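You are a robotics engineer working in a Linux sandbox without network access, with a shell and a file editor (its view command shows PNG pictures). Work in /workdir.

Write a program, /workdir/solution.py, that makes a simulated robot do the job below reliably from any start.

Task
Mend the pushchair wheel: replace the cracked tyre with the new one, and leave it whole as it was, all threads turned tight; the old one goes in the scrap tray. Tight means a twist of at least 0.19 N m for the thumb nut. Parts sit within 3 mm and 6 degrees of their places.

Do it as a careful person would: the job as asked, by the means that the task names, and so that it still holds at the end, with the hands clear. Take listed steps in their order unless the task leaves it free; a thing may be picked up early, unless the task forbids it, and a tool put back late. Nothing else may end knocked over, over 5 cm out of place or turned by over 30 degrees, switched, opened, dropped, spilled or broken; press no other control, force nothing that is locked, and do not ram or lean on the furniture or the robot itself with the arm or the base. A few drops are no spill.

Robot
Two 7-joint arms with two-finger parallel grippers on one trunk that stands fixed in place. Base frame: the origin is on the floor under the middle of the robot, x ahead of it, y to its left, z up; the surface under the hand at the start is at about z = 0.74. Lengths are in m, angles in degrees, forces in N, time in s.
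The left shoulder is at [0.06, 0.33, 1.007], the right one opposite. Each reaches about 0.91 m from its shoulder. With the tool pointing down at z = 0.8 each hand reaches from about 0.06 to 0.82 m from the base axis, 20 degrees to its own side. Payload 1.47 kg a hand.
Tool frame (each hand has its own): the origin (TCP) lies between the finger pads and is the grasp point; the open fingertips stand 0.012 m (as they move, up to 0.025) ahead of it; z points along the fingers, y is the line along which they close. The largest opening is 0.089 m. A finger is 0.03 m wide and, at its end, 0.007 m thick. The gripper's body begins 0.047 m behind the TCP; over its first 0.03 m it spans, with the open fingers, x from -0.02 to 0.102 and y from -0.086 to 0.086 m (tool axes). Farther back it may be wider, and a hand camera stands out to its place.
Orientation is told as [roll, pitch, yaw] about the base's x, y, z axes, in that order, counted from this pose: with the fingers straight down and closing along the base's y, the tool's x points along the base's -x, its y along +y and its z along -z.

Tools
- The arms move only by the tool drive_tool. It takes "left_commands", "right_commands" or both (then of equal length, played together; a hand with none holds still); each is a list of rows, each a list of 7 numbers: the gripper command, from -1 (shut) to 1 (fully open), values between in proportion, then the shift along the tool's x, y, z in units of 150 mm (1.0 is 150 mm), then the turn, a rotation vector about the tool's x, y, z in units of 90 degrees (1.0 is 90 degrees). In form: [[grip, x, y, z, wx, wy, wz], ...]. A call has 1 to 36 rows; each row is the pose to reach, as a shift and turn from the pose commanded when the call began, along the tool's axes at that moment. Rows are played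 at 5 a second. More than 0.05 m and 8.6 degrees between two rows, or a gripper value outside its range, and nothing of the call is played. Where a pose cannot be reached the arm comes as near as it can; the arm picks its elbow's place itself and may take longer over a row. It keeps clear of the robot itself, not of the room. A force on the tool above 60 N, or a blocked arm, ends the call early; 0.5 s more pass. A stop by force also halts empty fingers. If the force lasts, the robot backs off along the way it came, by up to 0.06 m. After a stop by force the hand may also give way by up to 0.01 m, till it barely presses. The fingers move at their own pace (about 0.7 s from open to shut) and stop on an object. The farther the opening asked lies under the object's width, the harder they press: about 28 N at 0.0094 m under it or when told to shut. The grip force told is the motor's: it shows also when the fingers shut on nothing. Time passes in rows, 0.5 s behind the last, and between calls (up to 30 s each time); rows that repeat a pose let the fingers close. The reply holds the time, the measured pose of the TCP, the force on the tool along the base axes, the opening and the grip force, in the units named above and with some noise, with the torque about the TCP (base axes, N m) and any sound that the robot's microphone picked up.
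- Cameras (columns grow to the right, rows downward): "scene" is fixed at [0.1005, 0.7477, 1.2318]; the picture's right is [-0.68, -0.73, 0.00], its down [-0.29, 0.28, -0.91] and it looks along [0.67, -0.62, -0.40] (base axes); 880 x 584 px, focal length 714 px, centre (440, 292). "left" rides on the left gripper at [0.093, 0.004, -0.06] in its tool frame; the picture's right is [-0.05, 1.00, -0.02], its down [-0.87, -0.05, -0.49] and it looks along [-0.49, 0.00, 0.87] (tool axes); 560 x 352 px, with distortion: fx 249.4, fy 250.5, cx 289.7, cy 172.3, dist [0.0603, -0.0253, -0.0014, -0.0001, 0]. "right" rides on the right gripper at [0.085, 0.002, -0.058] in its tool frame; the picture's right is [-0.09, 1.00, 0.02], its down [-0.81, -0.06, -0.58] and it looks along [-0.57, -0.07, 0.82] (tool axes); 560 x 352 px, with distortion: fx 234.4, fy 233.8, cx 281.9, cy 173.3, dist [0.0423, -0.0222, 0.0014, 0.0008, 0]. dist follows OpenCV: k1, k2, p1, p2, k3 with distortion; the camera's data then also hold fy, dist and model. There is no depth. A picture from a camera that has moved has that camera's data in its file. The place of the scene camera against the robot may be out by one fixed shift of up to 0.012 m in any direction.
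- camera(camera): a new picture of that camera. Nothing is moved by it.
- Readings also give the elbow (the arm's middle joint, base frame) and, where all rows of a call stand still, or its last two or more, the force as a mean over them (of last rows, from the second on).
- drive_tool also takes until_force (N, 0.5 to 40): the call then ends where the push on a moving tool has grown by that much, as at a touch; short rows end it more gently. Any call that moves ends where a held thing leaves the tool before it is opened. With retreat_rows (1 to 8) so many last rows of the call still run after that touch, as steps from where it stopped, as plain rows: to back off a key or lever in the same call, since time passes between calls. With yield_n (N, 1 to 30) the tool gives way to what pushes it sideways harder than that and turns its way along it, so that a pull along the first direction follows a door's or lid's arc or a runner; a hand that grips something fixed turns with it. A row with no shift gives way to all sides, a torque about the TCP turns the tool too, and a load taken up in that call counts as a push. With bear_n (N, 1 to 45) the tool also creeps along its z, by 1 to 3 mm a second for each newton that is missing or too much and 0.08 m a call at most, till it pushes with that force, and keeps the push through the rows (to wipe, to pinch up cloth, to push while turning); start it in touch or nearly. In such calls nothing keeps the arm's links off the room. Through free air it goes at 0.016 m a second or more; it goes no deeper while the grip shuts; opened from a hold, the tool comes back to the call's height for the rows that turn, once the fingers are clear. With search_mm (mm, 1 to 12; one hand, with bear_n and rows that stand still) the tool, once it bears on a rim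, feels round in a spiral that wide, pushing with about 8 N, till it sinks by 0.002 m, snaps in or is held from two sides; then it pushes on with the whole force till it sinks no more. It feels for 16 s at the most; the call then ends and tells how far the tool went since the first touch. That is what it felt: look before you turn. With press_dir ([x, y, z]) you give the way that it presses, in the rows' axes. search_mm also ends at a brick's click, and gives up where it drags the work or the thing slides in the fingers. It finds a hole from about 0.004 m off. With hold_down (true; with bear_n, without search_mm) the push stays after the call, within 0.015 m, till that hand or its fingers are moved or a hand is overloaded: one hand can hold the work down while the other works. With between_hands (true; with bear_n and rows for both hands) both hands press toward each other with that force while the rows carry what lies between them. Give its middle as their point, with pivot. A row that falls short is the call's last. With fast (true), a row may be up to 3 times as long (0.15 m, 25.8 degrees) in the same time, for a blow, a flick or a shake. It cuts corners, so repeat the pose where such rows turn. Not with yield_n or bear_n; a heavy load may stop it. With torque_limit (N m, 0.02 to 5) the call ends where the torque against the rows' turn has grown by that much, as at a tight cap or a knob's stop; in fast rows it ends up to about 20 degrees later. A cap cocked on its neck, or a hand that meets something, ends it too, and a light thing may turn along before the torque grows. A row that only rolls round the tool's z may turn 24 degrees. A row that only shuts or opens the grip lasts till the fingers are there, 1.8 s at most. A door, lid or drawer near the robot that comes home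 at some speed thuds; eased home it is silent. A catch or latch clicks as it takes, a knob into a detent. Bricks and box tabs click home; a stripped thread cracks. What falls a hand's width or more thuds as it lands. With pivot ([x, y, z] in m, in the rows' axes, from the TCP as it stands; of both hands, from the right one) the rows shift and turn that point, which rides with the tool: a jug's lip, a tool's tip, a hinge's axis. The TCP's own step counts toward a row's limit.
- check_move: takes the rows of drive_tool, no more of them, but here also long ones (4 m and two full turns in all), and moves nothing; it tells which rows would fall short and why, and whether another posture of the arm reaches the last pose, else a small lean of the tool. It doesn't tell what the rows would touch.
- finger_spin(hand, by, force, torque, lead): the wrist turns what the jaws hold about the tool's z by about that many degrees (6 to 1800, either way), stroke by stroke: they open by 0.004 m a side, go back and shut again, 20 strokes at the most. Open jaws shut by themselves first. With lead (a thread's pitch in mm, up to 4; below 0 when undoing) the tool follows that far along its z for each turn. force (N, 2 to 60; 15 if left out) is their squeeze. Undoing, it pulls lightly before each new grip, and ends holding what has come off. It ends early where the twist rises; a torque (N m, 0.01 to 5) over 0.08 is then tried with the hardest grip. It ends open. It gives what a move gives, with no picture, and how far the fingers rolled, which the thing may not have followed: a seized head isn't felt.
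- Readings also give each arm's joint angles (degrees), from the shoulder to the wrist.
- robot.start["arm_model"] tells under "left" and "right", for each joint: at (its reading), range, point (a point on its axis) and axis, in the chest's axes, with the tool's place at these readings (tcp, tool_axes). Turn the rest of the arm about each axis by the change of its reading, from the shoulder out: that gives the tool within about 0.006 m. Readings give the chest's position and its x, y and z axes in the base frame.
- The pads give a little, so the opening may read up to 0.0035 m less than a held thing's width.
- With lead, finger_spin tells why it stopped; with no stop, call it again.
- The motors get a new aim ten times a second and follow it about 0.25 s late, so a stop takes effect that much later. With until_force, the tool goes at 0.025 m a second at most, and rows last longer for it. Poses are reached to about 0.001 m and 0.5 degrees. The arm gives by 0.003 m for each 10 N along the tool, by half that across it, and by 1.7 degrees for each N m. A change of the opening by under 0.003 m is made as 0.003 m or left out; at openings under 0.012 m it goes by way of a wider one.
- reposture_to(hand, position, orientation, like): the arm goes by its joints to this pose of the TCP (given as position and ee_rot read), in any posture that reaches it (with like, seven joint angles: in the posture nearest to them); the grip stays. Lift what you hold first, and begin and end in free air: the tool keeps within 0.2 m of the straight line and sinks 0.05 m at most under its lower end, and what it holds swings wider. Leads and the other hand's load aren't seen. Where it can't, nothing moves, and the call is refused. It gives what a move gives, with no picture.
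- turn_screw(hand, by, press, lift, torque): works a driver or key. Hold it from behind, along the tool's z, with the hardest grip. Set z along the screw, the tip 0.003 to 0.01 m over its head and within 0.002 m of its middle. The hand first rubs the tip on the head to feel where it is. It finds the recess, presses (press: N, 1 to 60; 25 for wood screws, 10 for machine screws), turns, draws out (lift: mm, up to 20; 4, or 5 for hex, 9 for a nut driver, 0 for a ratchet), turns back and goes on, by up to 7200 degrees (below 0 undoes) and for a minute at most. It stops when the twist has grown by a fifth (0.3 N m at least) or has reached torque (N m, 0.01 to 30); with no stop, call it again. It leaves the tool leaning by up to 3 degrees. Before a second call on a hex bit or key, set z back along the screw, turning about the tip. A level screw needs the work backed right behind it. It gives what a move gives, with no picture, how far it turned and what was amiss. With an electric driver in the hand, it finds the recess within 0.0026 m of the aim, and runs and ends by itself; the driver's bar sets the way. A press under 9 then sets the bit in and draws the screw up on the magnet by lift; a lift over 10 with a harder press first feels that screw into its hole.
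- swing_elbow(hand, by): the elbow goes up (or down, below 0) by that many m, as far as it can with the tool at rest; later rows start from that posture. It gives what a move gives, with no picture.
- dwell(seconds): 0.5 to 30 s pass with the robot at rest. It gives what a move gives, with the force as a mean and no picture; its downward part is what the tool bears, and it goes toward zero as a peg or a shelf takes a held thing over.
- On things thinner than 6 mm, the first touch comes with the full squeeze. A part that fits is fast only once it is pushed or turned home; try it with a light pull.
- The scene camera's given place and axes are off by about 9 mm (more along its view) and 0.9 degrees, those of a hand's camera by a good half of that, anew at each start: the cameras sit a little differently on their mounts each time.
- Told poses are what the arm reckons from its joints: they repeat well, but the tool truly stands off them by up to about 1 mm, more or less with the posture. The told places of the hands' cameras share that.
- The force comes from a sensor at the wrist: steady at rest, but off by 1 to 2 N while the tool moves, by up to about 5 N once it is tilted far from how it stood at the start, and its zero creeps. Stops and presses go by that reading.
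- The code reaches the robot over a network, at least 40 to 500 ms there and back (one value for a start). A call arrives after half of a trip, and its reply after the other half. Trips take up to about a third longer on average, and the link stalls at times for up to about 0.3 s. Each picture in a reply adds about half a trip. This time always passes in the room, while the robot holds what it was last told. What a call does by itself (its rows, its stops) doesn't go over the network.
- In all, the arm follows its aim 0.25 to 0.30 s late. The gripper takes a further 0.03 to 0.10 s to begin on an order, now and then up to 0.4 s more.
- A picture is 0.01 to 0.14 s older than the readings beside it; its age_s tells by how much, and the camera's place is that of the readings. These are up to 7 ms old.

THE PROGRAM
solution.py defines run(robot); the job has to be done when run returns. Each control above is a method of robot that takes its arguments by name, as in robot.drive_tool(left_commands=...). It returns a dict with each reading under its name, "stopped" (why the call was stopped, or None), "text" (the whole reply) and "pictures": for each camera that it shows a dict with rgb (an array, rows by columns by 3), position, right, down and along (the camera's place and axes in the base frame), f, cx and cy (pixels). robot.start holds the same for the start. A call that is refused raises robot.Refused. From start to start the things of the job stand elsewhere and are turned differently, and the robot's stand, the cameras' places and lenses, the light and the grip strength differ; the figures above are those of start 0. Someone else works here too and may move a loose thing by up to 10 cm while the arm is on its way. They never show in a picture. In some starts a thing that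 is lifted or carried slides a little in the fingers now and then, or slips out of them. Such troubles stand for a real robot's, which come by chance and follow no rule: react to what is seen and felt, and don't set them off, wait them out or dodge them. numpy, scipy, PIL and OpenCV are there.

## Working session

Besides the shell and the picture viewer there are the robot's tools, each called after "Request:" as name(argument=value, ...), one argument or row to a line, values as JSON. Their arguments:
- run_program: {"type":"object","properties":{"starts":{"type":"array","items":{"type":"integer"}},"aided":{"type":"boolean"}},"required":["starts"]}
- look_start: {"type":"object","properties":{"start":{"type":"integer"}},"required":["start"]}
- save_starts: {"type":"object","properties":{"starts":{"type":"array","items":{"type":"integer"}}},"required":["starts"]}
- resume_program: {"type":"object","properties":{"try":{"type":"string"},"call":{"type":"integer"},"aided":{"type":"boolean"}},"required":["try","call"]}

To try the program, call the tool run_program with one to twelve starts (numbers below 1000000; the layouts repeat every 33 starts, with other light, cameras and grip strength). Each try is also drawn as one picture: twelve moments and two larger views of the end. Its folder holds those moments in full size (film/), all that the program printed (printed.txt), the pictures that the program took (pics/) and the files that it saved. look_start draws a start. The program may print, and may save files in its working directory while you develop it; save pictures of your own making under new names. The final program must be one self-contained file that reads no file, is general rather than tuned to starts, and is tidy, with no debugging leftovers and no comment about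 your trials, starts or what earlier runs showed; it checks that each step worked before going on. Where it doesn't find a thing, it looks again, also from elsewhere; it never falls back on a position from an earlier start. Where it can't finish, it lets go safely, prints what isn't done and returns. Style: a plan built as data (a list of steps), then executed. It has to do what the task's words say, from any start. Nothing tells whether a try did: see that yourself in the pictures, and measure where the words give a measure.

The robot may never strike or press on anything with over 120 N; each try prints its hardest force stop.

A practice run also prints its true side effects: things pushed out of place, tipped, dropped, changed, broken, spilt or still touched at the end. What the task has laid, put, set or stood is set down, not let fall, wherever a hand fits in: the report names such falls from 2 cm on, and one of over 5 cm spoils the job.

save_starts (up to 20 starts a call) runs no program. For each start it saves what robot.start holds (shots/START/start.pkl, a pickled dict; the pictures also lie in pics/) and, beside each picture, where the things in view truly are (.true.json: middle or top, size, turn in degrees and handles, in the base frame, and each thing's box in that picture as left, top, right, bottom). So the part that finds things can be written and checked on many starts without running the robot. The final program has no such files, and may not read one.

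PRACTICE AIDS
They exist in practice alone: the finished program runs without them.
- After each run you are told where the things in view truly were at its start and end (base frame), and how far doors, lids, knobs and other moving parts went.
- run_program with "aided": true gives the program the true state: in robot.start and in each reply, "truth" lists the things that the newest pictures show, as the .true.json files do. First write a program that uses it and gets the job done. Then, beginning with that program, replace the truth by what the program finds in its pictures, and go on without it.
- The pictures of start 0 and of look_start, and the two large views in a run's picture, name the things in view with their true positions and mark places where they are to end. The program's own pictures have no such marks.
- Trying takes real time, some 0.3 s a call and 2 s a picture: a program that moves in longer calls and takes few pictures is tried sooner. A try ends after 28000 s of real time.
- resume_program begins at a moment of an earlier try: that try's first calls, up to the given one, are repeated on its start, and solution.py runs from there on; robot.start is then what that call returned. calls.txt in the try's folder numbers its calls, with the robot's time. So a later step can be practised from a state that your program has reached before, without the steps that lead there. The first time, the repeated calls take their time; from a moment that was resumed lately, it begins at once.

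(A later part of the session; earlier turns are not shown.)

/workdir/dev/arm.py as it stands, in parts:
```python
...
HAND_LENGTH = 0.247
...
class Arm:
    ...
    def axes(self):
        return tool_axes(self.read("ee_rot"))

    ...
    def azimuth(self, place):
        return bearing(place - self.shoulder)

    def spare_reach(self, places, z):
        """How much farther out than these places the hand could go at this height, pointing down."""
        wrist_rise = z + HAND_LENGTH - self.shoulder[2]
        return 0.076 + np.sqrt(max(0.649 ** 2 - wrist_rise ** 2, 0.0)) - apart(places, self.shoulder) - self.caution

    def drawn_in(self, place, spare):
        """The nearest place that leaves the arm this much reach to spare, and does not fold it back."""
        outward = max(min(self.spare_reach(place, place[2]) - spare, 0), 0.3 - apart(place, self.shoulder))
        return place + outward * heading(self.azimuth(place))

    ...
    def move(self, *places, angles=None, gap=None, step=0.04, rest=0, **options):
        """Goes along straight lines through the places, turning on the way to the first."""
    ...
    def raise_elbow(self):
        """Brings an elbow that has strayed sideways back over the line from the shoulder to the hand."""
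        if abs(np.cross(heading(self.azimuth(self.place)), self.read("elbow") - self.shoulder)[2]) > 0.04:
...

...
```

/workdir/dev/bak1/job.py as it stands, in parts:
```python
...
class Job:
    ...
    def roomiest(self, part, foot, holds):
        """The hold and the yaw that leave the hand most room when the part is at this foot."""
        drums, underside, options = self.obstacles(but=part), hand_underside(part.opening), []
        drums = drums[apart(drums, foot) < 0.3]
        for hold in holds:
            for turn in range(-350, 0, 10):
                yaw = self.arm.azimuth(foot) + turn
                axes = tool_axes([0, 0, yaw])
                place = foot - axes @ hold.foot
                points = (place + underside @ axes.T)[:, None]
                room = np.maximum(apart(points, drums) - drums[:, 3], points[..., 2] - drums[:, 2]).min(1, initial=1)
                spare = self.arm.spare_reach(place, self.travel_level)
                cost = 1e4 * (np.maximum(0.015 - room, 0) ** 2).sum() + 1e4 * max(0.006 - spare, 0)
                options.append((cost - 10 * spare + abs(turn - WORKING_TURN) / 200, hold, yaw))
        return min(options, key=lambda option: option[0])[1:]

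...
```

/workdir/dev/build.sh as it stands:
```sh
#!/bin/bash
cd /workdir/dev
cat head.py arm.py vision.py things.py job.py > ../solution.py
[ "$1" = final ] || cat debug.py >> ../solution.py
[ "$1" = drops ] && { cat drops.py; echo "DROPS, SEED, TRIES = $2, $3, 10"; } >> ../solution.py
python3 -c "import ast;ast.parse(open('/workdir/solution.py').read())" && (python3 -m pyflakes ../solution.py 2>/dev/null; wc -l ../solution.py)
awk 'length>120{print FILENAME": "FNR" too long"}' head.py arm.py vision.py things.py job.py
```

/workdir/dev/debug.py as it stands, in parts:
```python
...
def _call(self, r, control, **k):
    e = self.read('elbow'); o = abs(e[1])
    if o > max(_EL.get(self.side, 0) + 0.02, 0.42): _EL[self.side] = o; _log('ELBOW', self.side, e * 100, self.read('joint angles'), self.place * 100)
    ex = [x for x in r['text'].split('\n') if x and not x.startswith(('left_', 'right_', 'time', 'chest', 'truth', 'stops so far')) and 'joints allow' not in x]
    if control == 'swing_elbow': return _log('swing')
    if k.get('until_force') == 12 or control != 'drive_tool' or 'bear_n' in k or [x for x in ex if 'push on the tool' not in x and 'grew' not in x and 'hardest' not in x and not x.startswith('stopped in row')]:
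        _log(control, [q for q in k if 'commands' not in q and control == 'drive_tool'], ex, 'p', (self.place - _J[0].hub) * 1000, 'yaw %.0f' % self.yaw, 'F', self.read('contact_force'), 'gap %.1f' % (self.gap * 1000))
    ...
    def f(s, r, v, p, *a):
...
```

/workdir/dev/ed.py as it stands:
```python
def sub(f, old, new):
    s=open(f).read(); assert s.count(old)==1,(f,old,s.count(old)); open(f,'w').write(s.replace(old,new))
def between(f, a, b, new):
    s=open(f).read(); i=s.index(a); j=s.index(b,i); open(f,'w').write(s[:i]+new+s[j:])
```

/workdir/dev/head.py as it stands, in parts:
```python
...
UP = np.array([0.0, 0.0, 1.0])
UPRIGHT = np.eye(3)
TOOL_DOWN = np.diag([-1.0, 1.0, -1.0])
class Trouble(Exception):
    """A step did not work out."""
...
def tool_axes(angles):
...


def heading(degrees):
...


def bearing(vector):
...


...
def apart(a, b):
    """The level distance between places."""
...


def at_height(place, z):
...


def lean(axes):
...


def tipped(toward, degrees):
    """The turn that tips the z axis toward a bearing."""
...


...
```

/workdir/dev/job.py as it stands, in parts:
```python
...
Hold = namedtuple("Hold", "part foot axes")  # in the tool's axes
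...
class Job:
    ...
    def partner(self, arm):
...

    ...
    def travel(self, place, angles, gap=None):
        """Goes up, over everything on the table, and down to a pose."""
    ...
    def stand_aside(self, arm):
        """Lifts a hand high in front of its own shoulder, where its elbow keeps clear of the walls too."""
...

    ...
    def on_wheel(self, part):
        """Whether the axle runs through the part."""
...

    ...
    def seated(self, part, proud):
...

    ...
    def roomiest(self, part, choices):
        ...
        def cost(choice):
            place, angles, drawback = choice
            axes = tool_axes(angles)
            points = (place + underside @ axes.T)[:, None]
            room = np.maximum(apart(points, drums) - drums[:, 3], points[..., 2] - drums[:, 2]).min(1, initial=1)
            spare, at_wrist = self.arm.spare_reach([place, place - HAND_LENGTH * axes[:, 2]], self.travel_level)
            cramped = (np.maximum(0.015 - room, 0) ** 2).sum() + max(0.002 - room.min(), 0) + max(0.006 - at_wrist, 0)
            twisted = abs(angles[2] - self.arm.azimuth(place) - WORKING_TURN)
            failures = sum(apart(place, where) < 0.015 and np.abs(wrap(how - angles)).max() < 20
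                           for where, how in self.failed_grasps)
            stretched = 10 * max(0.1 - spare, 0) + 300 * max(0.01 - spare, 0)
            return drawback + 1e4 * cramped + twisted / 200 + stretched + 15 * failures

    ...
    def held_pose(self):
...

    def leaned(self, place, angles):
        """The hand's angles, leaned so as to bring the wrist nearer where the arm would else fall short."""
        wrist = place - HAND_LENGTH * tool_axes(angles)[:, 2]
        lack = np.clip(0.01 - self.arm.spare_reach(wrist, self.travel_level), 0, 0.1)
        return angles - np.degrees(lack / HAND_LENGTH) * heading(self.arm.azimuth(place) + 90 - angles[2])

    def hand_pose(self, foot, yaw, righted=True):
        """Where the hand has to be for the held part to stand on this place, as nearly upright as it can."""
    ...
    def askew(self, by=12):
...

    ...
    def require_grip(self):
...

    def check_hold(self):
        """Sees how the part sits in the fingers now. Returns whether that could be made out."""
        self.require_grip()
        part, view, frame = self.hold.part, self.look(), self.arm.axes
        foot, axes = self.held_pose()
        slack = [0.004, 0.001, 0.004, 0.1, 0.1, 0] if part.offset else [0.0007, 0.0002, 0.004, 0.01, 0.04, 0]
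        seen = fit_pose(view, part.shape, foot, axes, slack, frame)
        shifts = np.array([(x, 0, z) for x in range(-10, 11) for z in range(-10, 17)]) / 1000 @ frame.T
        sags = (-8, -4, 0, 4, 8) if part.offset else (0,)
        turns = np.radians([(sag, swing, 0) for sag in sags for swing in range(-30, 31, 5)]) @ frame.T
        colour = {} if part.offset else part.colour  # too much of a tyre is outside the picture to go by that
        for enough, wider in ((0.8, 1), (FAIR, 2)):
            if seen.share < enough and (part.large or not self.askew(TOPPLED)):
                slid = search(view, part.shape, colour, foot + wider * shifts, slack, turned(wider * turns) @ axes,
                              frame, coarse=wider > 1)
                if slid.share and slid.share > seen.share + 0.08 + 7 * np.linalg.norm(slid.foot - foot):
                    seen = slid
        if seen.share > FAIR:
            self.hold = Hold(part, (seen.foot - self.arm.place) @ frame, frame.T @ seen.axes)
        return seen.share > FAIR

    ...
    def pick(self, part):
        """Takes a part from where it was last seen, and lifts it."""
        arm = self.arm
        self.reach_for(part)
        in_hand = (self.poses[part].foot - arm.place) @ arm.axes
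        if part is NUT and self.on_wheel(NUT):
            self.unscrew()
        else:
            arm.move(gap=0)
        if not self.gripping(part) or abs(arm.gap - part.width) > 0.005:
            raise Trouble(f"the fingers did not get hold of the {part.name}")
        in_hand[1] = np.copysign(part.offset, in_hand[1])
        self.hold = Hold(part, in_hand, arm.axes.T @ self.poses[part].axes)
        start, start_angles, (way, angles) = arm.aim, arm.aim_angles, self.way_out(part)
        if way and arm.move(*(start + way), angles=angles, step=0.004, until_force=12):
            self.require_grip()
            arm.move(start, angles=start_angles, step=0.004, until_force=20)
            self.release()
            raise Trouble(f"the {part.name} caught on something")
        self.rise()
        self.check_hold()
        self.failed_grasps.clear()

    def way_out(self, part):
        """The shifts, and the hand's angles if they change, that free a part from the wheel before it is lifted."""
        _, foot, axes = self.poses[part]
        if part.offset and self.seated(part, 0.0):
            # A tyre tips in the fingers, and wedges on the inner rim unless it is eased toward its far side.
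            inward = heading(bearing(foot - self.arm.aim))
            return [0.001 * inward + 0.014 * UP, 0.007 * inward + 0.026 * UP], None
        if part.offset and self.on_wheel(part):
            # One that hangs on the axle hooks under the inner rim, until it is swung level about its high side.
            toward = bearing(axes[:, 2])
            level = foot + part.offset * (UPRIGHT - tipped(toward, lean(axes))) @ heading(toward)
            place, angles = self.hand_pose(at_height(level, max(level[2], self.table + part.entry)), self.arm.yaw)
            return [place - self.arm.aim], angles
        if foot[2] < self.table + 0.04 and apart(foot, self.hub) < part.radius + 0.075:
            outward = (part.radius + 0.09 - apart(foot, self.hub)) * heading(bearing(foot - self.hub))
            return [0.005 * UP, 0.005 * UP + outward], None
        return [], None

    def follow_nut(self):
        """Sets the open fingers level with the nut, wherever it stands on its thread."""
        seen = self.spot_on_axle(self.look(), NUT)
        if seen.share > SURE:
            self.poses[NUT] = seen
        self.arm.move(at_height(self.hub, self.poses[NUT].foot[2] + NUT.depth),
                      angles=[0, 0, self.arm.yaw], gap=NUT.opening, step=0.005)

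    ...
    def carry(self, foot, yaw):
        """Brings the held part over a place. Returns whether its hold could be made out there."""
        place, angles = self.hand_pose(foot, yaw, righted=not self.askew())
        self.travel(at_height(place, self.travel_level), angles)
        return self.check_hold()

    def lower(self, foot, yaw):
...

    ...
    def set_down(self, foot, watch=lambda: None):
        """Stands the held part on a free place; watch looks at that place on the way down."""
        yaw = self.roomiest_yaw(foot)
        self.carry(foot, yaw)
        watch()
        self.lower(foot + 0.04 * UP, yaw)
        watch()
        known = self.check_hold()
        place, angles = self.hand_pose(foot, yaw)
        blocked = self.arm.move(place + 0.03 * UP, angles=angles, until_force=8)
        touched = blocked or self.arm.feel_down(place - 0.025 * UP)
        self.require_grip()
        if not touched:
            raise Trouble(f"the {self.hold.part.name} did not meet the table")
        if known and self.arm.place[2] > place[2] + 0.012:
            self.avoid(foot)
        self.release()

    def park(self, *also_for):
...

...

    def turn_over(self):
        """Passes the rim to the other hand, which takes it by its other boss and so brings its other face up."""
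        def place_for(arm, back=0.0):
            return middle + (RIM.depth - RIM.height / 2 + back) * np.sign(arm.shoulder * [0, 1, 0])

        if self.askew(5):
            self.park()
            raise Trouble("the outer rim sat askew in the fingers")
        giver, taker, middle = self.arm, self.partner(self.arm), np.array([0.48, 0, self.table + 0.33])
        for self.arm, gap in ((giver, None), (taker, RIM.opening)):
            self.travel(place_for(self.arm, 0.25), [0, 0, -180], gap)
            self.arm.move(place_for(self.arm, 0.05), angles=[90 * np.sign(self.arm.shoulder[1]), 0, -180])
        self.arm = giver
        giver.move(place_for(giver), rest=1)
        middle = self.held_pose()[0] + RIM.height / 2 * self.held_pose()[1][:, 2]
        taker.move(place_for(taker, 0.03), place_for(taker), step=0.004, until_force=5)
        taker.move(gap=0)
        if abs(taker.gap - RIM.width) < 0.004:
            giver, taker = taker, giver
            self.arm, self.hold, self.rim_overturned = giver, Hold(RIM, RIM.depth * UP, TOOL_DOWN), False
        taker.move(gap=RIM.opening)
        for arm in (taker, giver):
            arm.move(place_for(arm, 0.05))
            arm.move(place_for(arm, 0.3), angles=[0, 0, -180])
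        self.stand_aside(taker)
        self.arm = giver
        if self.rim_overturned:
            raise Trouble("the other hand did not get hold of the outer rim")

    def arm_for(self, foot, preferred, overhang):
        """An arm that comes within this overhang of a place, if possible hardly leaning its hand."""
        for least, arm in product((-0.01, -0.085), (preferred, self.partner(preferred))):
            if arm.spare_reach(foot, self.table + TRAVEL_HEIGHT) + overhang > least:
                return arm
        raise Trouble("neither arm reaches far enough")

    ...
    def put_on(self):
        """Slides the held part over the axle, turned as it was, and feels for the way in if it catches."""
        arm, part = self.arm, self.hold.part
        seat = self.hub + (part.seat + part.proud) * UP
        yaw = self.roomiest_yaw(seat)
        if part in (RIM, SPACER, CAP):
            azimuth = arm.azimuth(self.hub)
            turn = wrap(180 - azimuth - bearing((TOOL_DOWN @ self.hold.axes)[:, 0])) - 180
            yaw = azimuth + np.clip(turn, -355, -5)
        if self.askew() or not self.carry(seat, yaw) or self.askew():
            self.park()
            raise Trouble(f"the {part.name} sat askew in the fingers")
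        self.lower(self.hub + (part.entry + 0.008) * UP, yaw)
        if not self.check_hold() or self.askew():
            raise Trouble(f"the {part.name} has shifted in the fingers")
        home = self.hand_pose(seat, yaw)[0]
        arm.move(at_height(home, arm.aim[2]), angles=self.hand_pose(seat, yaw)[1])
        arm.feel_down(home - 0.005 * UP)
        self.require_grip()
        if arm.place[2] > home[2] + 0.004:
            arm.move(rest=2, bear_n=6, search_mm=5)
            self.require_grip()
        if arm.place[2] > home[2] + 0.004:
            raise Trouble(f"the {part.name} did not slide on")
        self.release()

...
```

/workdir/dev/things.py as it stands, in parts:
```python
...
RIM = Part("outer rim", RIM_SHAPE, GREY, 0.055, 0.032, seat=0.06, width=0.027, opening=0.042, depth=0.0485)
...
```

```bash
cd /workdir/dev; sed -n '/== put the cracked/,/DROP/p' ../runs/025_start49/log.txt | grep -v "tray True\|feel F\|lift the\|== put\|between\|swing\|TROUBLE" | sed 's/  */ /g; s/(left hand).*\] p/ p/; s/spot_standing cracked tyre//' | cut -c8-140; for d in ../runs/025_*; do grep -m1 "until_force" $d/log.txt | sed 's/  */ /g; s/([a-z]* hand).*\] p/ p/'| cut -c1-150; grep -m1 "hold cracked" $d/log.txt | sed 's/  */ /g'| cut -c1-150; done
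```

```text
v035  True 0.83 [ 0.9 0.6 42.9] lean 0.9 err [-0.5 -1.4 -1.6] tilt 0 yaw -80.0 
roomiest cracked tyre [-49.4 -29.9 90.4] [ 0. 0. -45.9]
v036  True 0.76 [ 1. 0.6 43.9] lean 0.1 err [-0.4 -1.5 -0.6] tilt 0 yaw -80.0 
drive_tool ['until_force'] ["stopped in row 6  p [-49.6 -30.3 100.3] yaw -59 F [-0.7 -0.3 -0.6] gap 21.3
v038  True 0.85 [ 0.9 0.5 43.1] lean 1.0 err [-0.6 -1.5 -1.4] tilt 0 yaw -80.0 
roomiest cracked tyre [-56.8 -11. 90.6] [ 0. 0. -67.8]
v039  True 0.74 [ 0.8 0.4 43.7] lean 0.6 err [-0.6 -1.9 -0.8] tilt 0 yaw -80.0 
drive_tool ['until_force'] ["stopped in row 9  p [-56. -11.1 108. ] yaw -79 F [-0.5 -0.9 -0.9] gap 22.0
v041  True 0.87 [ 0.5 0.6 43. ] lean 0.9 err [-1. -1.3 -1.5] tilt 0 yaw -79.0 
roomiest cracked tyre [-36.3 -45.2 90.5] [ 0. -0. -24.6]
v042  True 0.76 [ 0.5 0.7 44. ] lean 0.3 err [-0.8 -1.5 -0.5] tilt 0 yaw -79.0 
drive_tool ['until_force'] ["stopped in row 9  p [-36.4 -44.4 105.9] yaw -39 F [-2.7 -1.3 -0.3] gap 21.3
v044  True 0.85 [ 0.9 0.2 43.1] lean 0.7 err [-0.5 -0.8 -1.4] tilt 0 yaw -80.0 
roomiest cracked tyre [-57.2 9.2 90.6] [ 0. 0. -90.]
v045  True 0.75 [ 0.9 0.4 44. ] lean 0.8 err [-0.5 -0.8 -0.5] tilt 0 yaw -80.0 
drive_tool ['until_force'] ["stopped in row 9  p [-56.3 8.2 107.1] yaw -99 F [-1.9 -2.3 -1. ] gap 20.9
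v047  True 0.86 [ 1. 0.2 43. ] lean 1.0 err [-0.4 -0.7 -1.5] tilt 0 yaw -79.0 
roomiest cracked tyre [-56.7 -11.2 90.5] [ -0. 0. -247.8]
v048  True 0.69 [ 0.7 0.8 44. ] lean 0.4 err [-0.6 -0.2 -0.5] tilt 0 yaw -79.0 
drive_tool ['until_force'] ["stopped in row 8  p [-56.4 -10.8 103.2] yaw -259 F [-3. -0.8 -2.9] gap 21.3
v050  True 0.84 [ 1.3 -0.2 43.1] lean 0.9 err [-1.1 -1.2 -1.4] tilt 0 yaw -79.0 
roomiest cracked tyre [-50.2 28.2 90.6] [ 0. 0. -112.2]
v051  True 0.75 [ 0.9 0.1 43.9] lean 0.4 err [-1.5 -1. -0.6] tilt 0 yaw -79.0 
drive_tool ['until_force'] ["stopped in row 9  p [-50.6 26.9 105.7] yaw -119 F [-2.3 -0.2 -0.2] gap 21.3
v053  True 0.82 [ 1.3 -0.4 43. ] lean 0.8 err [-1.1 -1.4 -1.5] tilt 0 yaw -79.0 
roomiest cracked tyre [-37.3 43.9 90.5] [ 0. 0. -134.1]
v054  True 0.71 [ 1.1 0. 43.9] lean 0.7 err [-1.4 -1. -0.6] tilt 0 yaw -79.0 
drive_tool ['until_force'] [] p [-37.2 42.8 111.8] yaw -139 F [-6. 5.2 -5.6] gap 20.9
v055 hold cracked tyre True 0.72/0.72 [ 1.4 58.3 46.3] lean [-2.2 3. ] gap 20.9 err [-1.4 -0.3 -0.1] tilt 2 yaw -78.0
DROP cracked tyre [ 28.8 104.4 161.8]
v057  False 0.00 true [ 22.3 101.1 42.5] tilt 14 
v057 spot_leaning cracked tyre True 0.78 [ 20.6 103.3 26.9] lean 13.2 err [-1.3 -1.2 -1. ] tilt 14 yaw -35.0 (2s)
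v058 spot_again cracked tyre True 0.88 [ 20.8 103.4 26.5] lean 13.4 err [-1.3 -1.2 -1.4] tilt 14 yaw -35.0 
roomiest cracked tyre [-33.3 73.1 63.8] [ 3.5 12.8 -66.9]
v059 spot_again cracked tyre True 0.68 [ 20.5 103.2 27.6] lean 14.1 err [-1.5 -1.6 -0.3] tilt 14 yaw -35.0 
drive_tool ['until_force'] [] p [-20.7 125.8 74. ] yaw -69 F [-1.4 -4. 6.7] gap 23.2
v061 hold cracked tyre True 0.84/0.84 [ 0.9 58.5 40.4] lean [-0.1 1.8] gap 23.2 err [-2. -1.8 -0. ] tilt 14 yaw -35.0
roomiest cracked tyre [-61.1 191. 44.6] [ -0.1 -1.8 -56.8]
v063 hold cracked tyre True 0.82/0.82 [ 1.1 57.7 40.6] lean [0.1 1.7] gap 23.2 err [-1.3 -1.6 0.8] tilt 1 yaw -12.0
v065 tray False
v066 hold cracked tyre True 0.89/0.89 [ 1.2 57.8 40.6] lean [0.2 1.5] gap 23.2 err [-2.1 -2.1 0.4] tilt 1 yaw -12.0
feel True rel [ 0. 0.3 55.5] h 74.9 F [-0.5 0.6 1.2] gap 23.2
roomiest cracked tyre [-60.5 191. 44.4] [ 0.2 -1.5 -56.8]
v068 hold cracked tyre True 0.30/0.81 [ 0.7 57.9 41.5] lean [-5. 1.] gap 19.8 err [-1.3 -1.4 0.7] tilt 6 yaw -11.0
v070 tray False
v071 hold cracked tyre True 0.84/0.84 [ 0.5 58. 41.6] lean [-5.1 0.8] gap 19.8 err [-1.3 -2.1 0.8] tilt 1 yaw -11.0
feel True rel [-0.7 0.4 54.7] h 80.3 F [-0.1 0.3 0.6] gap 19.8
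roomiest cracked tyre [-57.9 193.9 50.6] [ -5.1 -0.8 -57. ]
v073 hold cracked tyre True 0.82/0.82 [ 0.5 58.1 41.5] lean [-5.3 1. ] gap 19.8 err [-1.7 -2. 0.4] tilt 1 yaw -11.0
v075 tray False
v076 hold cracked tyre True 0.83/0.83 [ 0.5 57.9 41.5] lean [-5.2 0.7] gap 19.4 err [-2. -2.5 0.8] tilt 1 yaw -11.0
feel True rel [ 0.8 0.5 54.5] h 80.0 F [-0.2 0.4 0.4] gap 19.4
roomiest cracked tyre [-201.7 -316.8 46.5] [ -5.2 -0.7 -57.2]
v077 hold cracked tyre True 0.82/0.82 [ 0.7 57.9 41.2] lean [-5.3 1.1] gap 19.4 err [-2.9 0.7 0.3] tilt 1 yaw -71.0
v078 hold cracked tyre True 0.82/0.82 [ 0.6 58.3 41.8] lean [-5.6 1. ] gap 19.4 err [-2.6 0.4 0.2] tilt 1 yaw -71.0
feel True rel [-0.3 -0.2 26.9] h 49.2 F [-0.1 -0.2 -1. ] gap 19.4
== take the hands clear
[ 432] drive_tool ['until_force'] [] p [-145. -105.7 69.2] yaw -123 F [ 0.1 0.1 -0.9] gap 27.8
[ 485] v043 hold cracked tyre True 0.68/0.69 [ 0.5 59.2 46.9] lean [-0.9 0.2] gap 22.6 err [-0.5 0.1 -0.2] tilt 0 yaw -82.0
[ 436] drive_tool ['until_force'] ["stopped in row 6  p [-49.6 -30.3 100.3] yaw -59 F [-0.7 -0.3 -0.6] gap 21.3
[ 591] v055 hold cracked tyre True 0.72/0.72 [ 1.4 58.3 46.3] lean [-2.2 3. ] gap 20.9 err [-1.4 -0.3 -0.1] tilt 2 yaw -78.0
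[ 471] drive_tool ['until_force'] [] p [-49.4 15.1 117.3] yaw -107 F [ 0.2 0. -1. ] gap 22.4
[ 473] v043 hold cracked tyre True 0.71/0.71 [ 0.2 58.5 46.6] lean [-0.5 0.4] gap 22.4 err [ 0.3 1.1 -0.5] tilt 0 yaw -92.0
[ 497] drive_tool ['until_force'] [] p [-36. 35.2 118. ] yaw -133 F [ 0.5 0.3 -0.1] gap 19.7
[ 499] v043 hold cracked tyre True 0.33/0.77 [-0.7 58.6 44.1] lean [-4.9 0.4] gap 19.7 err [-0.4 1.2 0.3] tilt 5 yaw -86.0
[ 483] drive_tool ['until_force'] [] p [-36.9 36.2 117.9] yaw -135 F [-0.4 0.4 -0.9] gap 20.1
[ 485] v038 hold cracked tyre True 0.34/0.77 [-0.6 58.8 43. ] lean [-5.2 0. ] gap 20.1 err [-2.1 1.9 0.7] tilt 5 yaw -89.0
[ 412] drive_tool ['until_force'] [] p [-12.3 -48.6 117.7] yaw -15 F [ 0.2 -0.4 -0.7] gap 22.4
[ 414] v037 hold cracked tyre True 0.78/0.78 [ 0.8 58.6 47. ] lean [-0. 0.4] gap 22.4 err [-0.2 -0.6 0.2] tilt 0 yaw -85.0
```

```bash
cd /workdir/dev; cat > /tmp/e.py <<'E'
import sys; sys.path.insert(0,'/workdir/dev')
from ed import *
sub('job.py','''        start, start_angles, (way, angles) = arm.aim, arm.aim_angles, self.way_out(part)
        if way and arm.move(*(start + way), angles=angles, step=0.004, until_force=12):
            self.require_grip()
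            arm.move(start, angles=start_angles, step=0.004, until_force=20)
''','''        start, angles = arm.aim, arm.aim_angles
        if not self.work_free(part):
            self.require_grip()
            arm.move(start, angles=angles, step=0.004, until_force=20)
''')
between('job.py','    def way_out(','    def follow_nut(','''    def work_free(self, part):
        """Eases a part away from the wheel, so that it can be lifted straight up. Returns whether it came."""
        arm, (_, foot, axes), way, angles = self.arm, self.poses[part], [], None
        if part.offset and self.seated(part, 0.0):
            # A tyre tips in the fingers, and wedges on the inner rim unless all its play is on the far side.
            inward = heading(bearing(foot - arm.aim))
            arm.move(arm.aim + 0.004 * inward + 0.002 * UP, step=0.0005, until_force=3)
            way = [arm.aim + shift * inward + lift * UP for shift, lift in ((0, 0.01), (0.006, 0.025), (0.006, 0.04))]
        elif part.offset and self.on_wheel(part):
            # One that hangs on the axle hooks under the inner rim, until it is swung level about its high side.
            toward = bearing(axes[:, 2])
            level = foot + part.offset * (UPRIGHT - tipped(toward, lean(axes))) @ heading(toward)
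            *way, angles = self.hand_pose(at_height(level, max(level[2], self.table + part.entry)), arm.yaw)
        elif foot[2] < self.table + 0.04 and apart(foot, self.hub) < part.radius + 0.075:
            outward = (part.radius + 0.09 - apart(foot, self.hub)) * heading(bearing(foot - self.hub))
            way = [arm.aim + 0.005 * UP, arm.aim + 0.005 * UP + outward]
        return not way or not arm.move(*way, angles=angles, step=0.003, until_force=10)

''')
sub('debug.py',"k.get('until_force') == 12","'work_free' in [f.name for f in _tb.extract_stack()]")
E
python3 /tmp/e.py; ./build.sh; ./ctx 025_start60 "did not slide" 7 0 200;  ./ctx 025_start55 "fingers met" 4 0 200; grep "roomiest cracked" ../runs/025_start55/log.txt | cut -c1-100; grep -B2 -A6 -m1 "left the tool" ../runs/025_start47/log.txt | sed 's/  */ /g'| cut -c1-200
```

```text
1537 ../solution.py
[ 683] v077 hold outer rim True 0.78/0.79 [-1.1 0.1 48.3] lean [ 0.4 -3.4] gap 26.0 err [-0.1 0.9 0.9] tilt 180 yaw -87.0
[ 683] roomiest outer rim [ 0.9 -1.5 108.3] [ 0.4 3.4 -59.9]
[ 694] v078 hold outer rim True 0.77/0.78 [-1.4 0.1 48.2] lean [ 0.4 -3.9] gap 26.0 err [-0.1 -0.3 0.3] tilt 177 yaw 12.0
[ 696] feel False rel [-0.4 0.2 0.8] h 181.0 F [0.1 0.1 0. ] gap 26.0
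[ 697] v079 hold outer rim True 0.75/0.75 [-1.3 0.1 48.1] lean [ 0.2 -4. ] gap 26.0 err [0.2 0.4 0.8] tilt 177 yaw 11.0
[ 702] feel True rel [-0.5 0.4 48.6] h 151.8 F [-0.1 0. 0.4] gap 26.0
[ 708] drive_tool ['bear_n', 'search_mm'] ['the right tool went since the first touch: [-0.0014, -0.0001, 0.0]', 'stopped in row 3 (right hand): it sank and bears again, or is held from two sides'] p 
[ 708] TROUBLE the outer rim did not slide on ['align_rim', 'mount', 'put_on']
[ 513] roomiest cracked tyre [-48.1 -12.6 100.8] [ 21. -22. -278.2]
[ 525] drive_tool [] ['left hand out of reach, row 21 (row 21: the arm is stretched; short by 0.013 m and 0.0 degrees)'] p [-54.3 -36.1 184.4] yaw -184 F [-0.3 0.1 -1.9] gap 40.0
[ 527] feel False rel [-10.9 5.7 0.9] h 153.6 F [-0.3 -0.1 -1.7] gap 40.0
[ 528] v047 spot_again cracked tyre True 0.83 [ 0.8 -12.6 46.8] lean 40.5 err [ 0.6 1.3 -0.9] tilt 41 yaw -78.0 
[ 533] TROUBLE the fingers met something on the way to the cracked tyre ['scrap', 'take', 'pick_with', 'pick', 'reach_for']
[ 482] roomiest cracked tyre [-40.8  40.5  91.6] [   0.     0.  -111.9]
[ 513] roomiest cracked tyre [-48.1 -12.6 100.8] [  21.   -22.  -278.2]
[ 549] roomiest cracked tyre [-52.3   4.6 101.5] [ -22.    32.3 -129.7]
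[ 578] roomiest cracked tyre [-51.6   6.3  99. ] [  18.5  -22.  -299.9]
[ 615] roomiest cracked tyre [ 37.  -32.6 100. ] [ 26.8  27.9 -50.1]
[ 642] roomiest cracked tyre [ 36.9 -31.4 101.8] [ -22.   -22.  -230.3]
[ 677] roomiest cracked tyre [-52.4   4.1  98.8] [ -22.    32.5 -129.8]
[ 702] roomiest cracked tyre [ -97.1 -220.7   45.7] [  0.8  -0.5 -46.9]
[ 935] v104 spot_standing thumb nut True 0.98 [-158.1 22.3 -0.1] lean 0.0 err [ 0.3 -0.7 -0.3] tilt 0 yaw 114.0 
[ 937] v105 between thumb nut 0.95
[ 940] TROUBLE the left arm did not arrive: stopped in row 5 (left hand): the held thing left the tool; the commanded pose is now the measured one ['tighten', 'mount', 'take', 'pick_with', 'pick', 'ri
[ 940] == lift the hand clear
[ 943] == fit the thumb nut and turn it tight
[ 944] v106 spot_standing thumb nut True 0.94 [-157.5 22.9 -0.1] lean 0.0 err [ 0.9 -0.1 -0.3] tilt 0 yaw 112.0 
[ 947] v107 spot_again thumb nut True 0.98 [-156.8 23.5 -0.2] lean 0.2 err [ 1.6 0.5 -0.4] tilt 0 yaw 112.0 
[ 947] roomiest thumb nut [-157.5 22.9 26.9] [ 0. 0. -20.]
[ 956] feel False rel [ 0. -0.3 0.2] h 48.2 F [ 0. 0.2 -0.2] gap 44.8
```

```bash
cd /workdir/dev; cat > /tmp/e.py <<'E'
import sys; sys.path.insert(0,'/workdir/dev')
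from ed import *
between('job.py','    def turn_over(','    def arm_for(','''    def turn_over(self):
        """Passes the rim to the other hand, which takes it by its other boss and so brings its other face up."""
        def place_for(arm, back):
            return middle + (RIM.depth - RIM.height / 2 + back) * np.sign(arm.shoulder * [0, 1, 0])

        def roll_inward(arm, *stages):
            for roll in stages:
                place = place_for(arm, 0.05 + HAND_LENGTH * (1 - np.sin(np.radians(roll))))
                arm.move(place, angles=[roll * np.sign(arm.shoulder[1]), 0, -180])
                arm.raise_elbow()

        self.require_straight(5)
        giver, taker, middle = self.arm, self.partner(self.arm), np.array([0.48, 0, self.table + 0.33])
        for arm, gap in ((taker, RIM.opening), (giver, None)):
            self.arm = arm
            self.travel(place_for(arm, 0.3), [0, 0, -180], gap)
            roll_inward(arm, 30, 60, 90)
        giver.move(place_for(giver, 0), rest=1)
        foot, axes = self.held_pose()
        middle = foot + RIM.height / 2 * axes[:, 2]
        taker.move(place_for(taker, 0.03), place_for(taker, 0), step=0.004, until_force=5)
        taker.move(gap=0)
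        if abs(taker.gap - RIM.width) < 0.004:
            self.arm, self.hold, self.rim_overturned = taker, Hold(RIM, RIM.depth * UP, TOOL_DOWN), False
        holder, empty = self.arm, self.partner(self.arm)
        empty.move(gap=RIM.opening)
        for arm in (empty, holder):
            roll_inward(arm, 90, 60, 30, 0)
            self.stand_aside(arm)
        if self.rim_overturned:
            raise Trouble("the other hand did not get hold of the outer rim")

''')
sub('job.py','''    def check_hold(self):''','''    def require_straight(self, within=12):
        """Puts a part down again, to be taken anew, unless it is seen to sit straight in the fingers."""
        if not self.check_hold() or self.askew(within):
            name = self.hold.part.name
            self.park()
            raise Trouble(f"the {name} sat askew in the fingers")

    def check_hold(self):''')
sub('job.py','''        wrist = place - HAND_LENGTH * tool_axes(angles)[:, 2]
        lack = np.clip(0.01 - self.arm.spare_reach(wrist, self.travel_level), 0, 0.1)
        return angles - np.degrees(lack / HAND_LENGTH) * heading(self.arm.azimuth(place) + 90 - angles[2])
''','''        lack = np.clip(0.01 - self.arm.spare_leaning(place, angles, self.travel_level), 0, 0.1)
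        return angles - np.degrees(1.15 * lack / HAND_LENGTH) * heading(self.arm.azimuth(place) + 90 - angles[2])
''')
sub('job.py','''            spare, at_wrist = self.arm.spare_reach([place, place - HAND_LENGTH * axes[:, 2]], self.travel_level)
''','''            spare = self.arm.spare_reach(place, self.travel_level)
            at_wrist = self.arm.spare_leaning(place, angles, self.travel_level)
''')
sub('job.py','''            axes = tool_axes(angles)
            points = (place + underside @ axes.T)[:, None]
''','''            points = (place + underside @ tool_axes(angles).T)[:, None]
''')
sub('arm.py','''    def drawn_in(''','''    def spare_leaning(self, place, angles, z):
        """The same for a hand that leans."""
        return self.spare_reach(place - HAND_LENGTH * tool_axes(angles)[:, 2], z) - 0.0005 * np.hypot(*angles[:2])

    def drawn_in(''')
sub('job.py','''        if self.askew() or not self.carry(seat, yaw) or self.askew():
            self.park()
            raise Trouble(f"the {part.name} sat askew in the fingers")
        self.lower(self.hub + (part.entry + 0.008) * UP, yaw)
        if not self.check_hold() or self.askew():
            raise Trouble(f"the {part.name} has shifted in the fingers")
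''','''        if not self.askew():
            self.carry(seat, yaw)
        self.require_straight()
        self.lower(self.hub + (part.entry + 0.008) * UP, yaw)
        self.require_straight()
''')
sub('job.py','''        """Brings the held part over a place. Returns whether its hold could be made out there."""
        place, angles = self.hand_pose(foot, yaw, righted=not self.askew())
        self.travel(at_height(place, self.travel_level), angles)
        return self.check_hold()
''','''        place, angles = self.hand_pose(foot, yaw, righted=not self.askew())
        self.travel(at_height(place, self.travel_level), angles)
''')
sub('job.py','''        self.carry(foot, yaw)
        watch()
''','''        self.carry(foot, yaw)
        self.check_hold()
        watch()
''')
E
python3 /tmp/e.py; ./build.sh drops 1 300
```

```text
1587 ../solution.py
```

Request:
run_program(
  starts=[49,61,59,53,45,57],
  aided=true,
)

```text
start 49: the program ran to its end; ended at 972 s after 459 calls; force stops 0; side effects: none; picture: runs/026_start49/film.png
truly, at the start (base frame, m): new tyre middle [0.655, -0.006, 0.751], turned -115.0 degrees; outer rim middle [0.625, 0.243, 0.812], turned -81.0 degrees; hub cap middle [0.625, 0.243, 0.849], turned -81.0 degrees; cracked tyre middle [0.625, 0.243, 0.795], turned -81.0 degrees; scrap top [0.603, 0.462, 0.74], turned -85.0 degrees; scrap tray middle [0.603, 0.462, 0.75], turned -85.0 degrees
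truly, at the end (base frame, m): inner rim middle [0.626, 0.243, 0.785], turned -84.0 degrees; new tyre middle [0.626, 0.243, 0.795], turned 4.0 degrees; outer rim middle [0.584, 0.116, 0.745], turned -113.0 degrees; axle spacer middle [0.567, 0.258, 0.741], turned -123.0 degrees; thumb nut middle [0.59, 0.181, 0.743], turned 34.0 degrees; hub cap middle [0.441, 0.108, 0.755], turned 91.0 degrees; cracked tyre middle [0.604, 0.462, 0.755], turned -42.0 degrees; scrap top [0.604, 0.462, 0.74], turned -85.0 degrees
Not done: fit the outer rim, turned as it was; fit the spacer; fit the thumb nut and turn it tight; fit the hub cap and press it home; take the hands clear

start 61: the program ran to its end; ended at 955 s after 430 calls; force stops 0; side effects: none; picture: runs/026_start61/film.png
truly, at the start (base frame, m): new tyre middle [0.455, 0.457, 0.765], turned -34.0 degrees; outer rim middle [0.637, 0.284, 0.826], turned -77.0 degrees; hub cap middle [0.637, 0.284, 0.862], turned -77.0 degrees; cracked tyre middle [0.637, 0.284, 0.809], turned -77.0 degrees; scrap top [0.654, 0.004, 0.754], turned -79.0 degrees; scrap tray middle [0.654, 0.004, 0.764], turned -79.0 degrees
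truly, at the end (base frame, m): inner rim middle [0.636, 0.284, 0.799], turned -77.0 degrees; new tyre middle [0.455, 0.457, 0.765], turned -34.0 degrees; outer rim middle [0.448, 0.284, 0.766], turned 17.0 degrees; axle spacer middle [0.419, 0.025, 0.755], turned -124.0 degrees; thumb nut middle [0.648, 0.492, 0.757], turned 16.0 degrees; hub cap middle [0.457, 0.167, 0.768], turned 163.0 degrees; cracked tyre middle [0.638, 0.284, 0.809], turned -77.0 degrees; scrap top [0.654, 0.004, 0.754], turned -79.0 degrees
Not done: put the cracked tyre in the scrap tray; fit the new tyre; fit the outer rim, turned as it was; fit the spacer; fit the thumb nut and turn it tight; fit the hub cap and press it home; take the hands clear

start 59: the program ran to its end; ended at 1523 s after 660 calls; force stops 0; side effects: none; picture: runs/026_start59/film.png
truly, at the start (base frame, m): inner rim middle [0.675, -0.169, 0.783], turned -88.0 degrees; new tyre middle [0.702, -0.42, 0.749], turned -152.0 degrees; outer rim middle [0.675, -0.169, 0.81], turned -88.0 degrees; hub cap middle [0.675, -0.169, 0.847], turned -88.0 degrees; cracked tyre middle [0.675, -0.169, 0.793], turned -88.0 degrees; scrap top [0.598, 0.1, 0.738], turned -89.0 degrees; scrap tray middle [0.598, 0.1, 0.748], turned -89.0 degrees
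truly, at the end (base frame, m): inner rim middle [0.675, -0.169, 0.783], turned -88.0 degrees; new tyre middle [0.675, -0.168, 0.793], turned 150.0 degrees; outer rim middle [0.675, -0.169, 0.81], turned -89.0 degrees; hub cap middle [0.675, -0.169, 0.847], turned -159.0 degrees; cracked tyre middle [0.599, 0.099, 0.753], turned -100.0 degrees; scrap top [0.598, 0.1, 0.738], turned -89.0 degrees
The wheel is mended, and the cracked tyre lies in the scrap tray.

start 53: the program ran to its end; ended at 1028 s after 448 calls; force stops 0; side effects: none; picture: runs/026_start53/film.png
truly, at the start (base frame, m): new tyre middle [0.702, 0.378, 0.756], turned -63.0 degrees; outer rim middle [0.695, 0.116, 0.817], turned -94.0 degrees; hub cap middle [0.695, 0.116, 0.854], turned -94.0 degrees; cracked tyre middle [0.695, 0.116, 0.8], turned -94.0 degrees; scrap top [0.661, -0.085, 0.745], turned -90.0 degrees; scrap tray middle [0.661, -0.085, 0.755], turned -90.0 degrees
truly, at the end (base frame, m): 
Not done: fit the spacer; fit the thumb nut and turn it tight; fit the hub cap and press it home; take the hands clear

start 45: the program ran to its end; ended at 1301 s after 534 calls; force stops 0; side effects: none; picture: runs/026_start45/film.png
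truly, at the start (base frame, m): new tyre middle [0.62, -0.285, 0.752], turned -26.0 degrees; outer rim middle [0.649, -0.078, 0.813], turned -96.0 degrees; hub cap middle [0.649, -0.078, 0.85], turned -96.0 degrees; cracked tyre middle [0.649, -0.078, 0.796], turned -96.0 degrees; scrap top [0.677, 0.082, 0.741], turned -97.0 degrees
truly, at the end (base frame, m): new tyre middle [0.649, -0.078, 0.796], turned -12.0 degrees; outer rim middle [0.649, -0.078, 0.813], turned -89.0 degrees; axle spacer middle [0.579, -0.077, 0.742], turned -117.0 degrees; thumb nut middle [0.447, 0.099, 0.744], turned -16.0 degrees; hub cap middle [0.448, -0.043, 0.756], turned -52.0 degrees; cracked tyre middle [0.679, 0.082, 0.756], turned -40.0 degrees; scrap top [0.677, 0.082, 0.741], turned -97.0 degrees
Not done: fit the spacer; fit the thumb nut and turn it tight; fit the hub cap and press it home; take the hands clear

start 57: the program ran to its end; ended at 3021 s after 1253 calls; force stops 0; side effects: none; picture: runs/026_start57/film.png
truly, at the start (base frame, m): new tyre middle [0.588, 0.522, 0.763], turned -142.0 degrees; outer rim middle [0.68, 0.298, 0.824], turned -79.0 degrees; hub cap middle [0.68, 0.298, 0.861], turned -79.0 degrees; cracked tyre middle [0.68, 0.298, 0.807], turned -79.0 degrees; scrap top [0.667, 0.066, 0.752], turned -111.0 degrees; scrap tray middle [0.667, 0.066, 0.762], turned -111.0 degrees
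truly, at the end (base frame, m): 
Not done: take the spacer off; take the outer rim off; put the cracked tyre in the scrap tray; fit the new tyre; fit the outer rim, turned as it was; fit the spacer; fit the thumb nut and turn it tight; fit the hub cap and press it home; take the hands clear
```

```bash
cd /workdir/dev; python3 dr.py 026; grep ELBOW ../runs/026_*/log.txt | cut -c13-150; cat > ty <<'E'
#!/bin/bash
for d in /workdir/runs/$1_*; do echo -n "${d##*start}: "; sed -n '/== put the cracked/,/hold cracked/p' $d/log.txt | grep "roomiest\|until_force" | head -${2:-3} | sed 's/  */ /g; s/([a-z]* hand).*\] p/ p/; s/.*until_force.\]//; s/.*tyre//; s/yaw [-0-9]*//; s/\] \[.*//' | tr '\n' '|'; echo; done
E
chmod +x ty; ./ty 026
```

```text
-- 45
  hub cap r53 v11 [-125    8   20] tilt 90 
  thumb nut r45 v26 [-80 -54  14] tilt 90 2x does not stand on table
  spacer r79 v55 [-91 -28   5] tilt 0 
  outer rim r104 v60 [-128  -78   16] tilt 0 
  cracked tyre r80 v67 [ 4 76 50] tilt 31 2x right : place is out of reach
  new tyre r0 v82 [-1  0 59] tilt 0 
  outer rim r29 v88 [-32 -21 107] tilt 31 8x fingers did not get hold of spacer; 1x spacer is not between fingers; 1x fingers did not get hold of spacer
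-- 49
  hub cap r80 v11 [-178   36   20] tilt 180 1x does not stand on table; 1x left : : held thing left tool; com; 1x has slipped out of fingers
  thumb nut r106 v40 [  0   1 167] tilt 0 
  spacer r80 v51 [  0   2 164] tilt 0 
  outer rim r84 v56 [  0   1 155] tilt 0 1x cracked tyre caught on something
  cracked tyre r106 v66 [ 0  1 60] tilt 0 
  new tyre r0 v82 [  30 -248   16] tilt 0 1x left : : held thing left tool; com; 9x left : place is out of reach
-- 53
  hub cap r26 v11 [-85  17  19] tilt 0 
  thumb nut r106 v19 [  1   1 165] tilt 0 
  spacer r79 v24 [-79 -59   6] tilt 180 
  outer rim r30 v29 [-37  -3 107] tilt 31 
  cracked tyre r94 v42 [ -12 -120   41] tilt 20 1x left : place is out of reach
  new tyre r43 v57 [-21 -10  58] tilt 41 1x does not sit in its place
  outer rim r0 v81 [ 1  0 77] tilt 0 
  spacer r58 v87 [-90 -61  11] tilt 90 9x neither arm reaches far enough
-- 57
  hub cap r106 v11 [-89  37  19] tilt 0 
  thumb nut r79 v19 [  0   0 165] tilt 0 
  spacer r80 v24 [ 1  0 97] tilt 0 1x is not to be seen; 1x is no longer where it was; 7x is not to be seen
-- 59
  hub cap r80 v11 [-288  -51   21] tilt 90 
  thumb nut r52 v31 [ -82 -128   15] tilt 90 
  spacer r70 v44 [ -16 -152    6] tilt 0 
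  outer rim r115 v49 [-123   47   17] tilt 0 4x cracked tyre caught on something
  cracked tyre r48 v68 [-16  18  59] tilt 39 
  new tyre r0 v87 [-17 -19  59] tilt 40 
  outer rim r26 v100 [-24   8 114] tilt 33 
  spacer r10 v112 [ -15 -152  164] tilt 0 
  thumb nut r26 v124 [ -50 -134   15] tilt 90 2x sat askew in fingers
  hub cap r43 v156 [-39 -14  97] tilt 0 1x fingers met something on way to; 1x sat askew in fingers
-- 61
  hub cap r80 v11 [-176   12   19] tilt 180 1x does not stand on table
  thumb nut r20 v33 [ -1   0 166] tilt 0 1x does not stand on table; 1x left : : held thing left tool; com; 1x does not stand on table
  spacer r26 v72 [-49   7  84] tilt 0 1x fingers did not get hold of
  outer rim r54 v89 [-92   1  49] tilt 59 1x is no longer where it was; 20x left : place is out of reach
start45/log.txt:[   6] ELBOW right [ -0.  -42.5 128.3] [  50.2  -31.8  -16.2  119.2   -8.5   91.5 -144. ] [ 34.3 -18.9 112.1]
start49/log.txt:[  40] ELBOW left [ 24.1  42.5 122.4] [-41.4  38.6  68.   91.4 -36.6  75.3 -77.1] [62.5 24.  95. ]
start57/log.txt:[ 630] ELBOW left [ -2.7  45.3 126.4] [ 46.7 -39.5 -24.  137.7 -15.4  79.6 -74. ] [ 35.1  25.5 102.8]
start59/log.txt:[ 481] ELBOW right [ 27.  -43.3 119.1] [ -28.3   41.7    9.6   94.8   25.6   82.  -147.5] [ 52.5 -37.4  78.7]
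start59/log.txt:[1086] ELBOW right [ 18.7 -50.6 121.1] [-68.1  44.4  81.4 105.  -44.5  73.5 -93.2] [ 58.4 -36.3  91.8]
start59/log.txt:[1097] ELBOW right [ 27.7 -52.9 105. ] [ -52.1   77.9   69.    66.6  -29.2   88.2 -118.4] [ 63.3 -37.9  79.5]
start61/log.txt:[  50] ELBOW left [ 24.2  42.3 122.4] [-39.4  37.1  57.1  93.3 -33.1  68.1 -79.5] [63.8 28.3 90.9]
start61/log.txt:[ 472] ELBOW left [ -0.4  49.3 124.8] [ 58.2 -43.8 -36.3 145.1 -25.3  74.2 -85.9] [35.2 26.1 97.5]
45:  [-56. -13.1 90.8| ["stopped in row 7  p [-55.9 -13. 90.8]  F [-0.7 0.1 0.1] gap 22.1| [] p [-50.3 -11.8 130.7]  F [-0.2 0.1 -1.3] gap 22.1|
49:  [-11.2 57.1 90.3| ["stopped in row 7  p [-11. 56.6 91.7]  F [-0.2 0.4 0.4] gap 21.3| ["stopped in row 11  p [-11.5 56.5 105.4]  F [-0.9 2.1 -1.2] gap 21.3|
53:  [-38.4 43.7 90.8| ["stopped in row 8  p [-37.4 42.6 91.8]  F [-0.2 0.4 0.1] gap 22.8| [] p [-33.9 38.8 132.9]  F [ 0.7 -0.3 -1.9] gap 22.8|
57: 
59:  [-56. 15.3 91.3| ["stopped in row 8  p [-55.3 14.8 92.4]  F [-0.7 -0.1 0. ] gap 20.5| ["stopped in row 10  p [-55.4 12.9 105.5]  F [-4.2 -1.7 -3.2] gap 20.5|
61: 
```

```bash
cd /workdir/dev; f(){ sed 's/array//g; s/  */ /g; s/approached as far as the arm can: //; s/drive_tool//' | cut -c1-${1:-230}; }; grep -m2 -B2 "TROUBLE.*out of reach" ../runs/026_start49/log.txt | f 300; echo; grep -m3 -B2 "TROUBLE.*out of reach" ../runs/026_start61/log.txt | f 300; echo;  grep -m1 -B3 "TROUBLE.*out of reach" ../runs/026_start45/log.txt | f; echo; grep -m1 -B5 "TROUBLE neither" ../runs/026_start53/log.txt | f; echo; grep -A3 "DROP spacer" ../runs/026_start57/log.txt | f; grep "spacer True" ../runs/026_start57/log.txt | tail -3 | f
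```

```text
[ 780] swing
[ 782]  [] ['left hand out of reach, row 8 (row 8: the arm would meet the other arm; short by 0.006 m and 4.0 degrees)'] p [-140.3 -261.9 184.5] yaw -54 F [ 7.5 8.5 -1.4] gap 39.9
[ 782] TROUBLE the left arm did not arrive: the place is out of reach ['align_rim', 'mount', 'locate', 'views_of', 'hover', 'travel']
--
[ 790] v101 spot_leaning outer rim False 0.00 true [-104.5 -218.9 -4.4] tilt 90 
[ 794]  [] ['left hand out of reach, row 8 (row 8: the arm would meet the other arm; short by 0.012 m and 10.0 degrees)'] p [-143.1 -259.1 185. ] yaw -54 F [ 5.6 8. -1. ] gap 52.1
[ 794] TROUBLE the left arm did not arrive: the place is out of reach ['align_rim', 'mount', 'locate', 'views_of', 'hover', 'travel']

[ 917] swing
[ 919]  [] ['left hand out of reach, row 6 (row 6: joint 6 at its end (1 is at the shoulder); short by 0.039 m and 2.0 degrees)'] p [ -77. -156.6 215.8] yaw -67 F [ 0.4 -0.1 0.3] gap 42.1
[ 919] TROUBLE the left arm did not arrive: the place is out of reach ['scrap', 'locate_tray', '<genexpr>', 'views_of', 'hover', 'travel']
--
[ 920] == put the cracked tyre in the scrap tray
[ 921]  [] ['left hand out of reach, row 1 (row 1: joint 6 at its end (1 is at the shoulder); short by 0.035 m and 2.0 degrees)'] p [ -76.1 -157.1 216. ] yaw -79 F [0.7 0.1 0.2] gap 54.1
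[ 921] TROUBLE the left arm did not arrive: the place is out of reach ['scrap', 'locate_tray', '<genexpr>', 'views_of', 'hover', 'travel']
--
[ 922] == put the cracked tyre in the scrap tray
[ 922]  [] ['left hand out of reach, row 1 (row 1: joint 6 at its end (1 is at the shoulder); short by 0.034 m and 2.0 degrees)'] p [ -76.1 -157.1 216. ] yaw -79 F [0.7 0.1 0.5] gap 66.0
[ 922] TROUBLE the left arm did not arrive: the place is out of reach ['scrap', 'locate_tray', '<genexpr>', 'views_of', 'hover', 'travel']

[ 728] v070 between cracked tyre 0.72
[ 735]  ['until_force'] ['right hand out of reach, row 24 (row 24: the arm is stretched; short by 0.005 m and 0.0 degrees)'] p [-54.8 145.8 79.2] yaw -92 F [-0.1 -0.1 -2.1] gap 24.4
[ 736]  [] ['right hand out of reach, row 3 (row 3: the arm is stretched; short by 0.01 m and 0.0 degrees)'] p [-55.6 144.5 97.3] yaw -92 F [ 0. 0. -1.6] gap 24.4
[ 736] TROUBLE the right arm did not arrive: the place is out of reach ['scrap', 'take', 'pick_with', 'pick', 'rise']

[ 927] v113 spot_again spacer False 0.00 true [-90.1 -60.8 10.8] tilt 90 
[ 931] v114 spot_again spacer False 0.00 true [-90.1 -60.8 10.8] tilt 90 
[ 936] v115 spot_standing spacer False 0.00 true [-90.1 -60.8 10.8] tilt 90 
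[ 936] v115 spot_lying spacer True 0.61 [196.6 72. 11. ] lean 90.0 err [281.9 134.3 0.2] tilt 90 yaw -113.0 (3s)
[ 942] v116 spot_again spacer True 0.60 [197.2 70. 11. ] lean 90.0 err [282.5 132.4 0.3] tilt 90 yaw -113.0 
[ 942] TROUBLE neither arm reaches far enough ['mount', 'take', 'arm_for']

[ 350] DROP spacer [-77.4 -22.6 157.5]
[ 351]  [] ['heard: thud'] p [-128. -38.4 185. ] yaw -46 F [-0.2 0.3 -0.2] gap 32.8
[ 352] TROUBLE dropped on purpose ['set_aside', 'park', 'set_down', 'carry', 'travel']
[ 352] == lift the hand clear
[2934] v468 spot_on_rim spacer True 0.77 [ 20.5 -19.5 80.7] lean 27.8 err [ 21.5 -21. -11.7] tilt 0 yaw -81.0 
[2967] v474 spot_on_rim spacer True 0.89 [43.1 34.3 80.3] lean 34.2 err [ 44.8 34.9 -12.4] tilt 0 yaw -81.0 
[2991] v478 spot_on_rim spacer True 0.84 [31.3 -9.1 81.5] lean 33.2 err [ 33.1 -9.9 -11.1] tilt 0 yaw -81.0 
```

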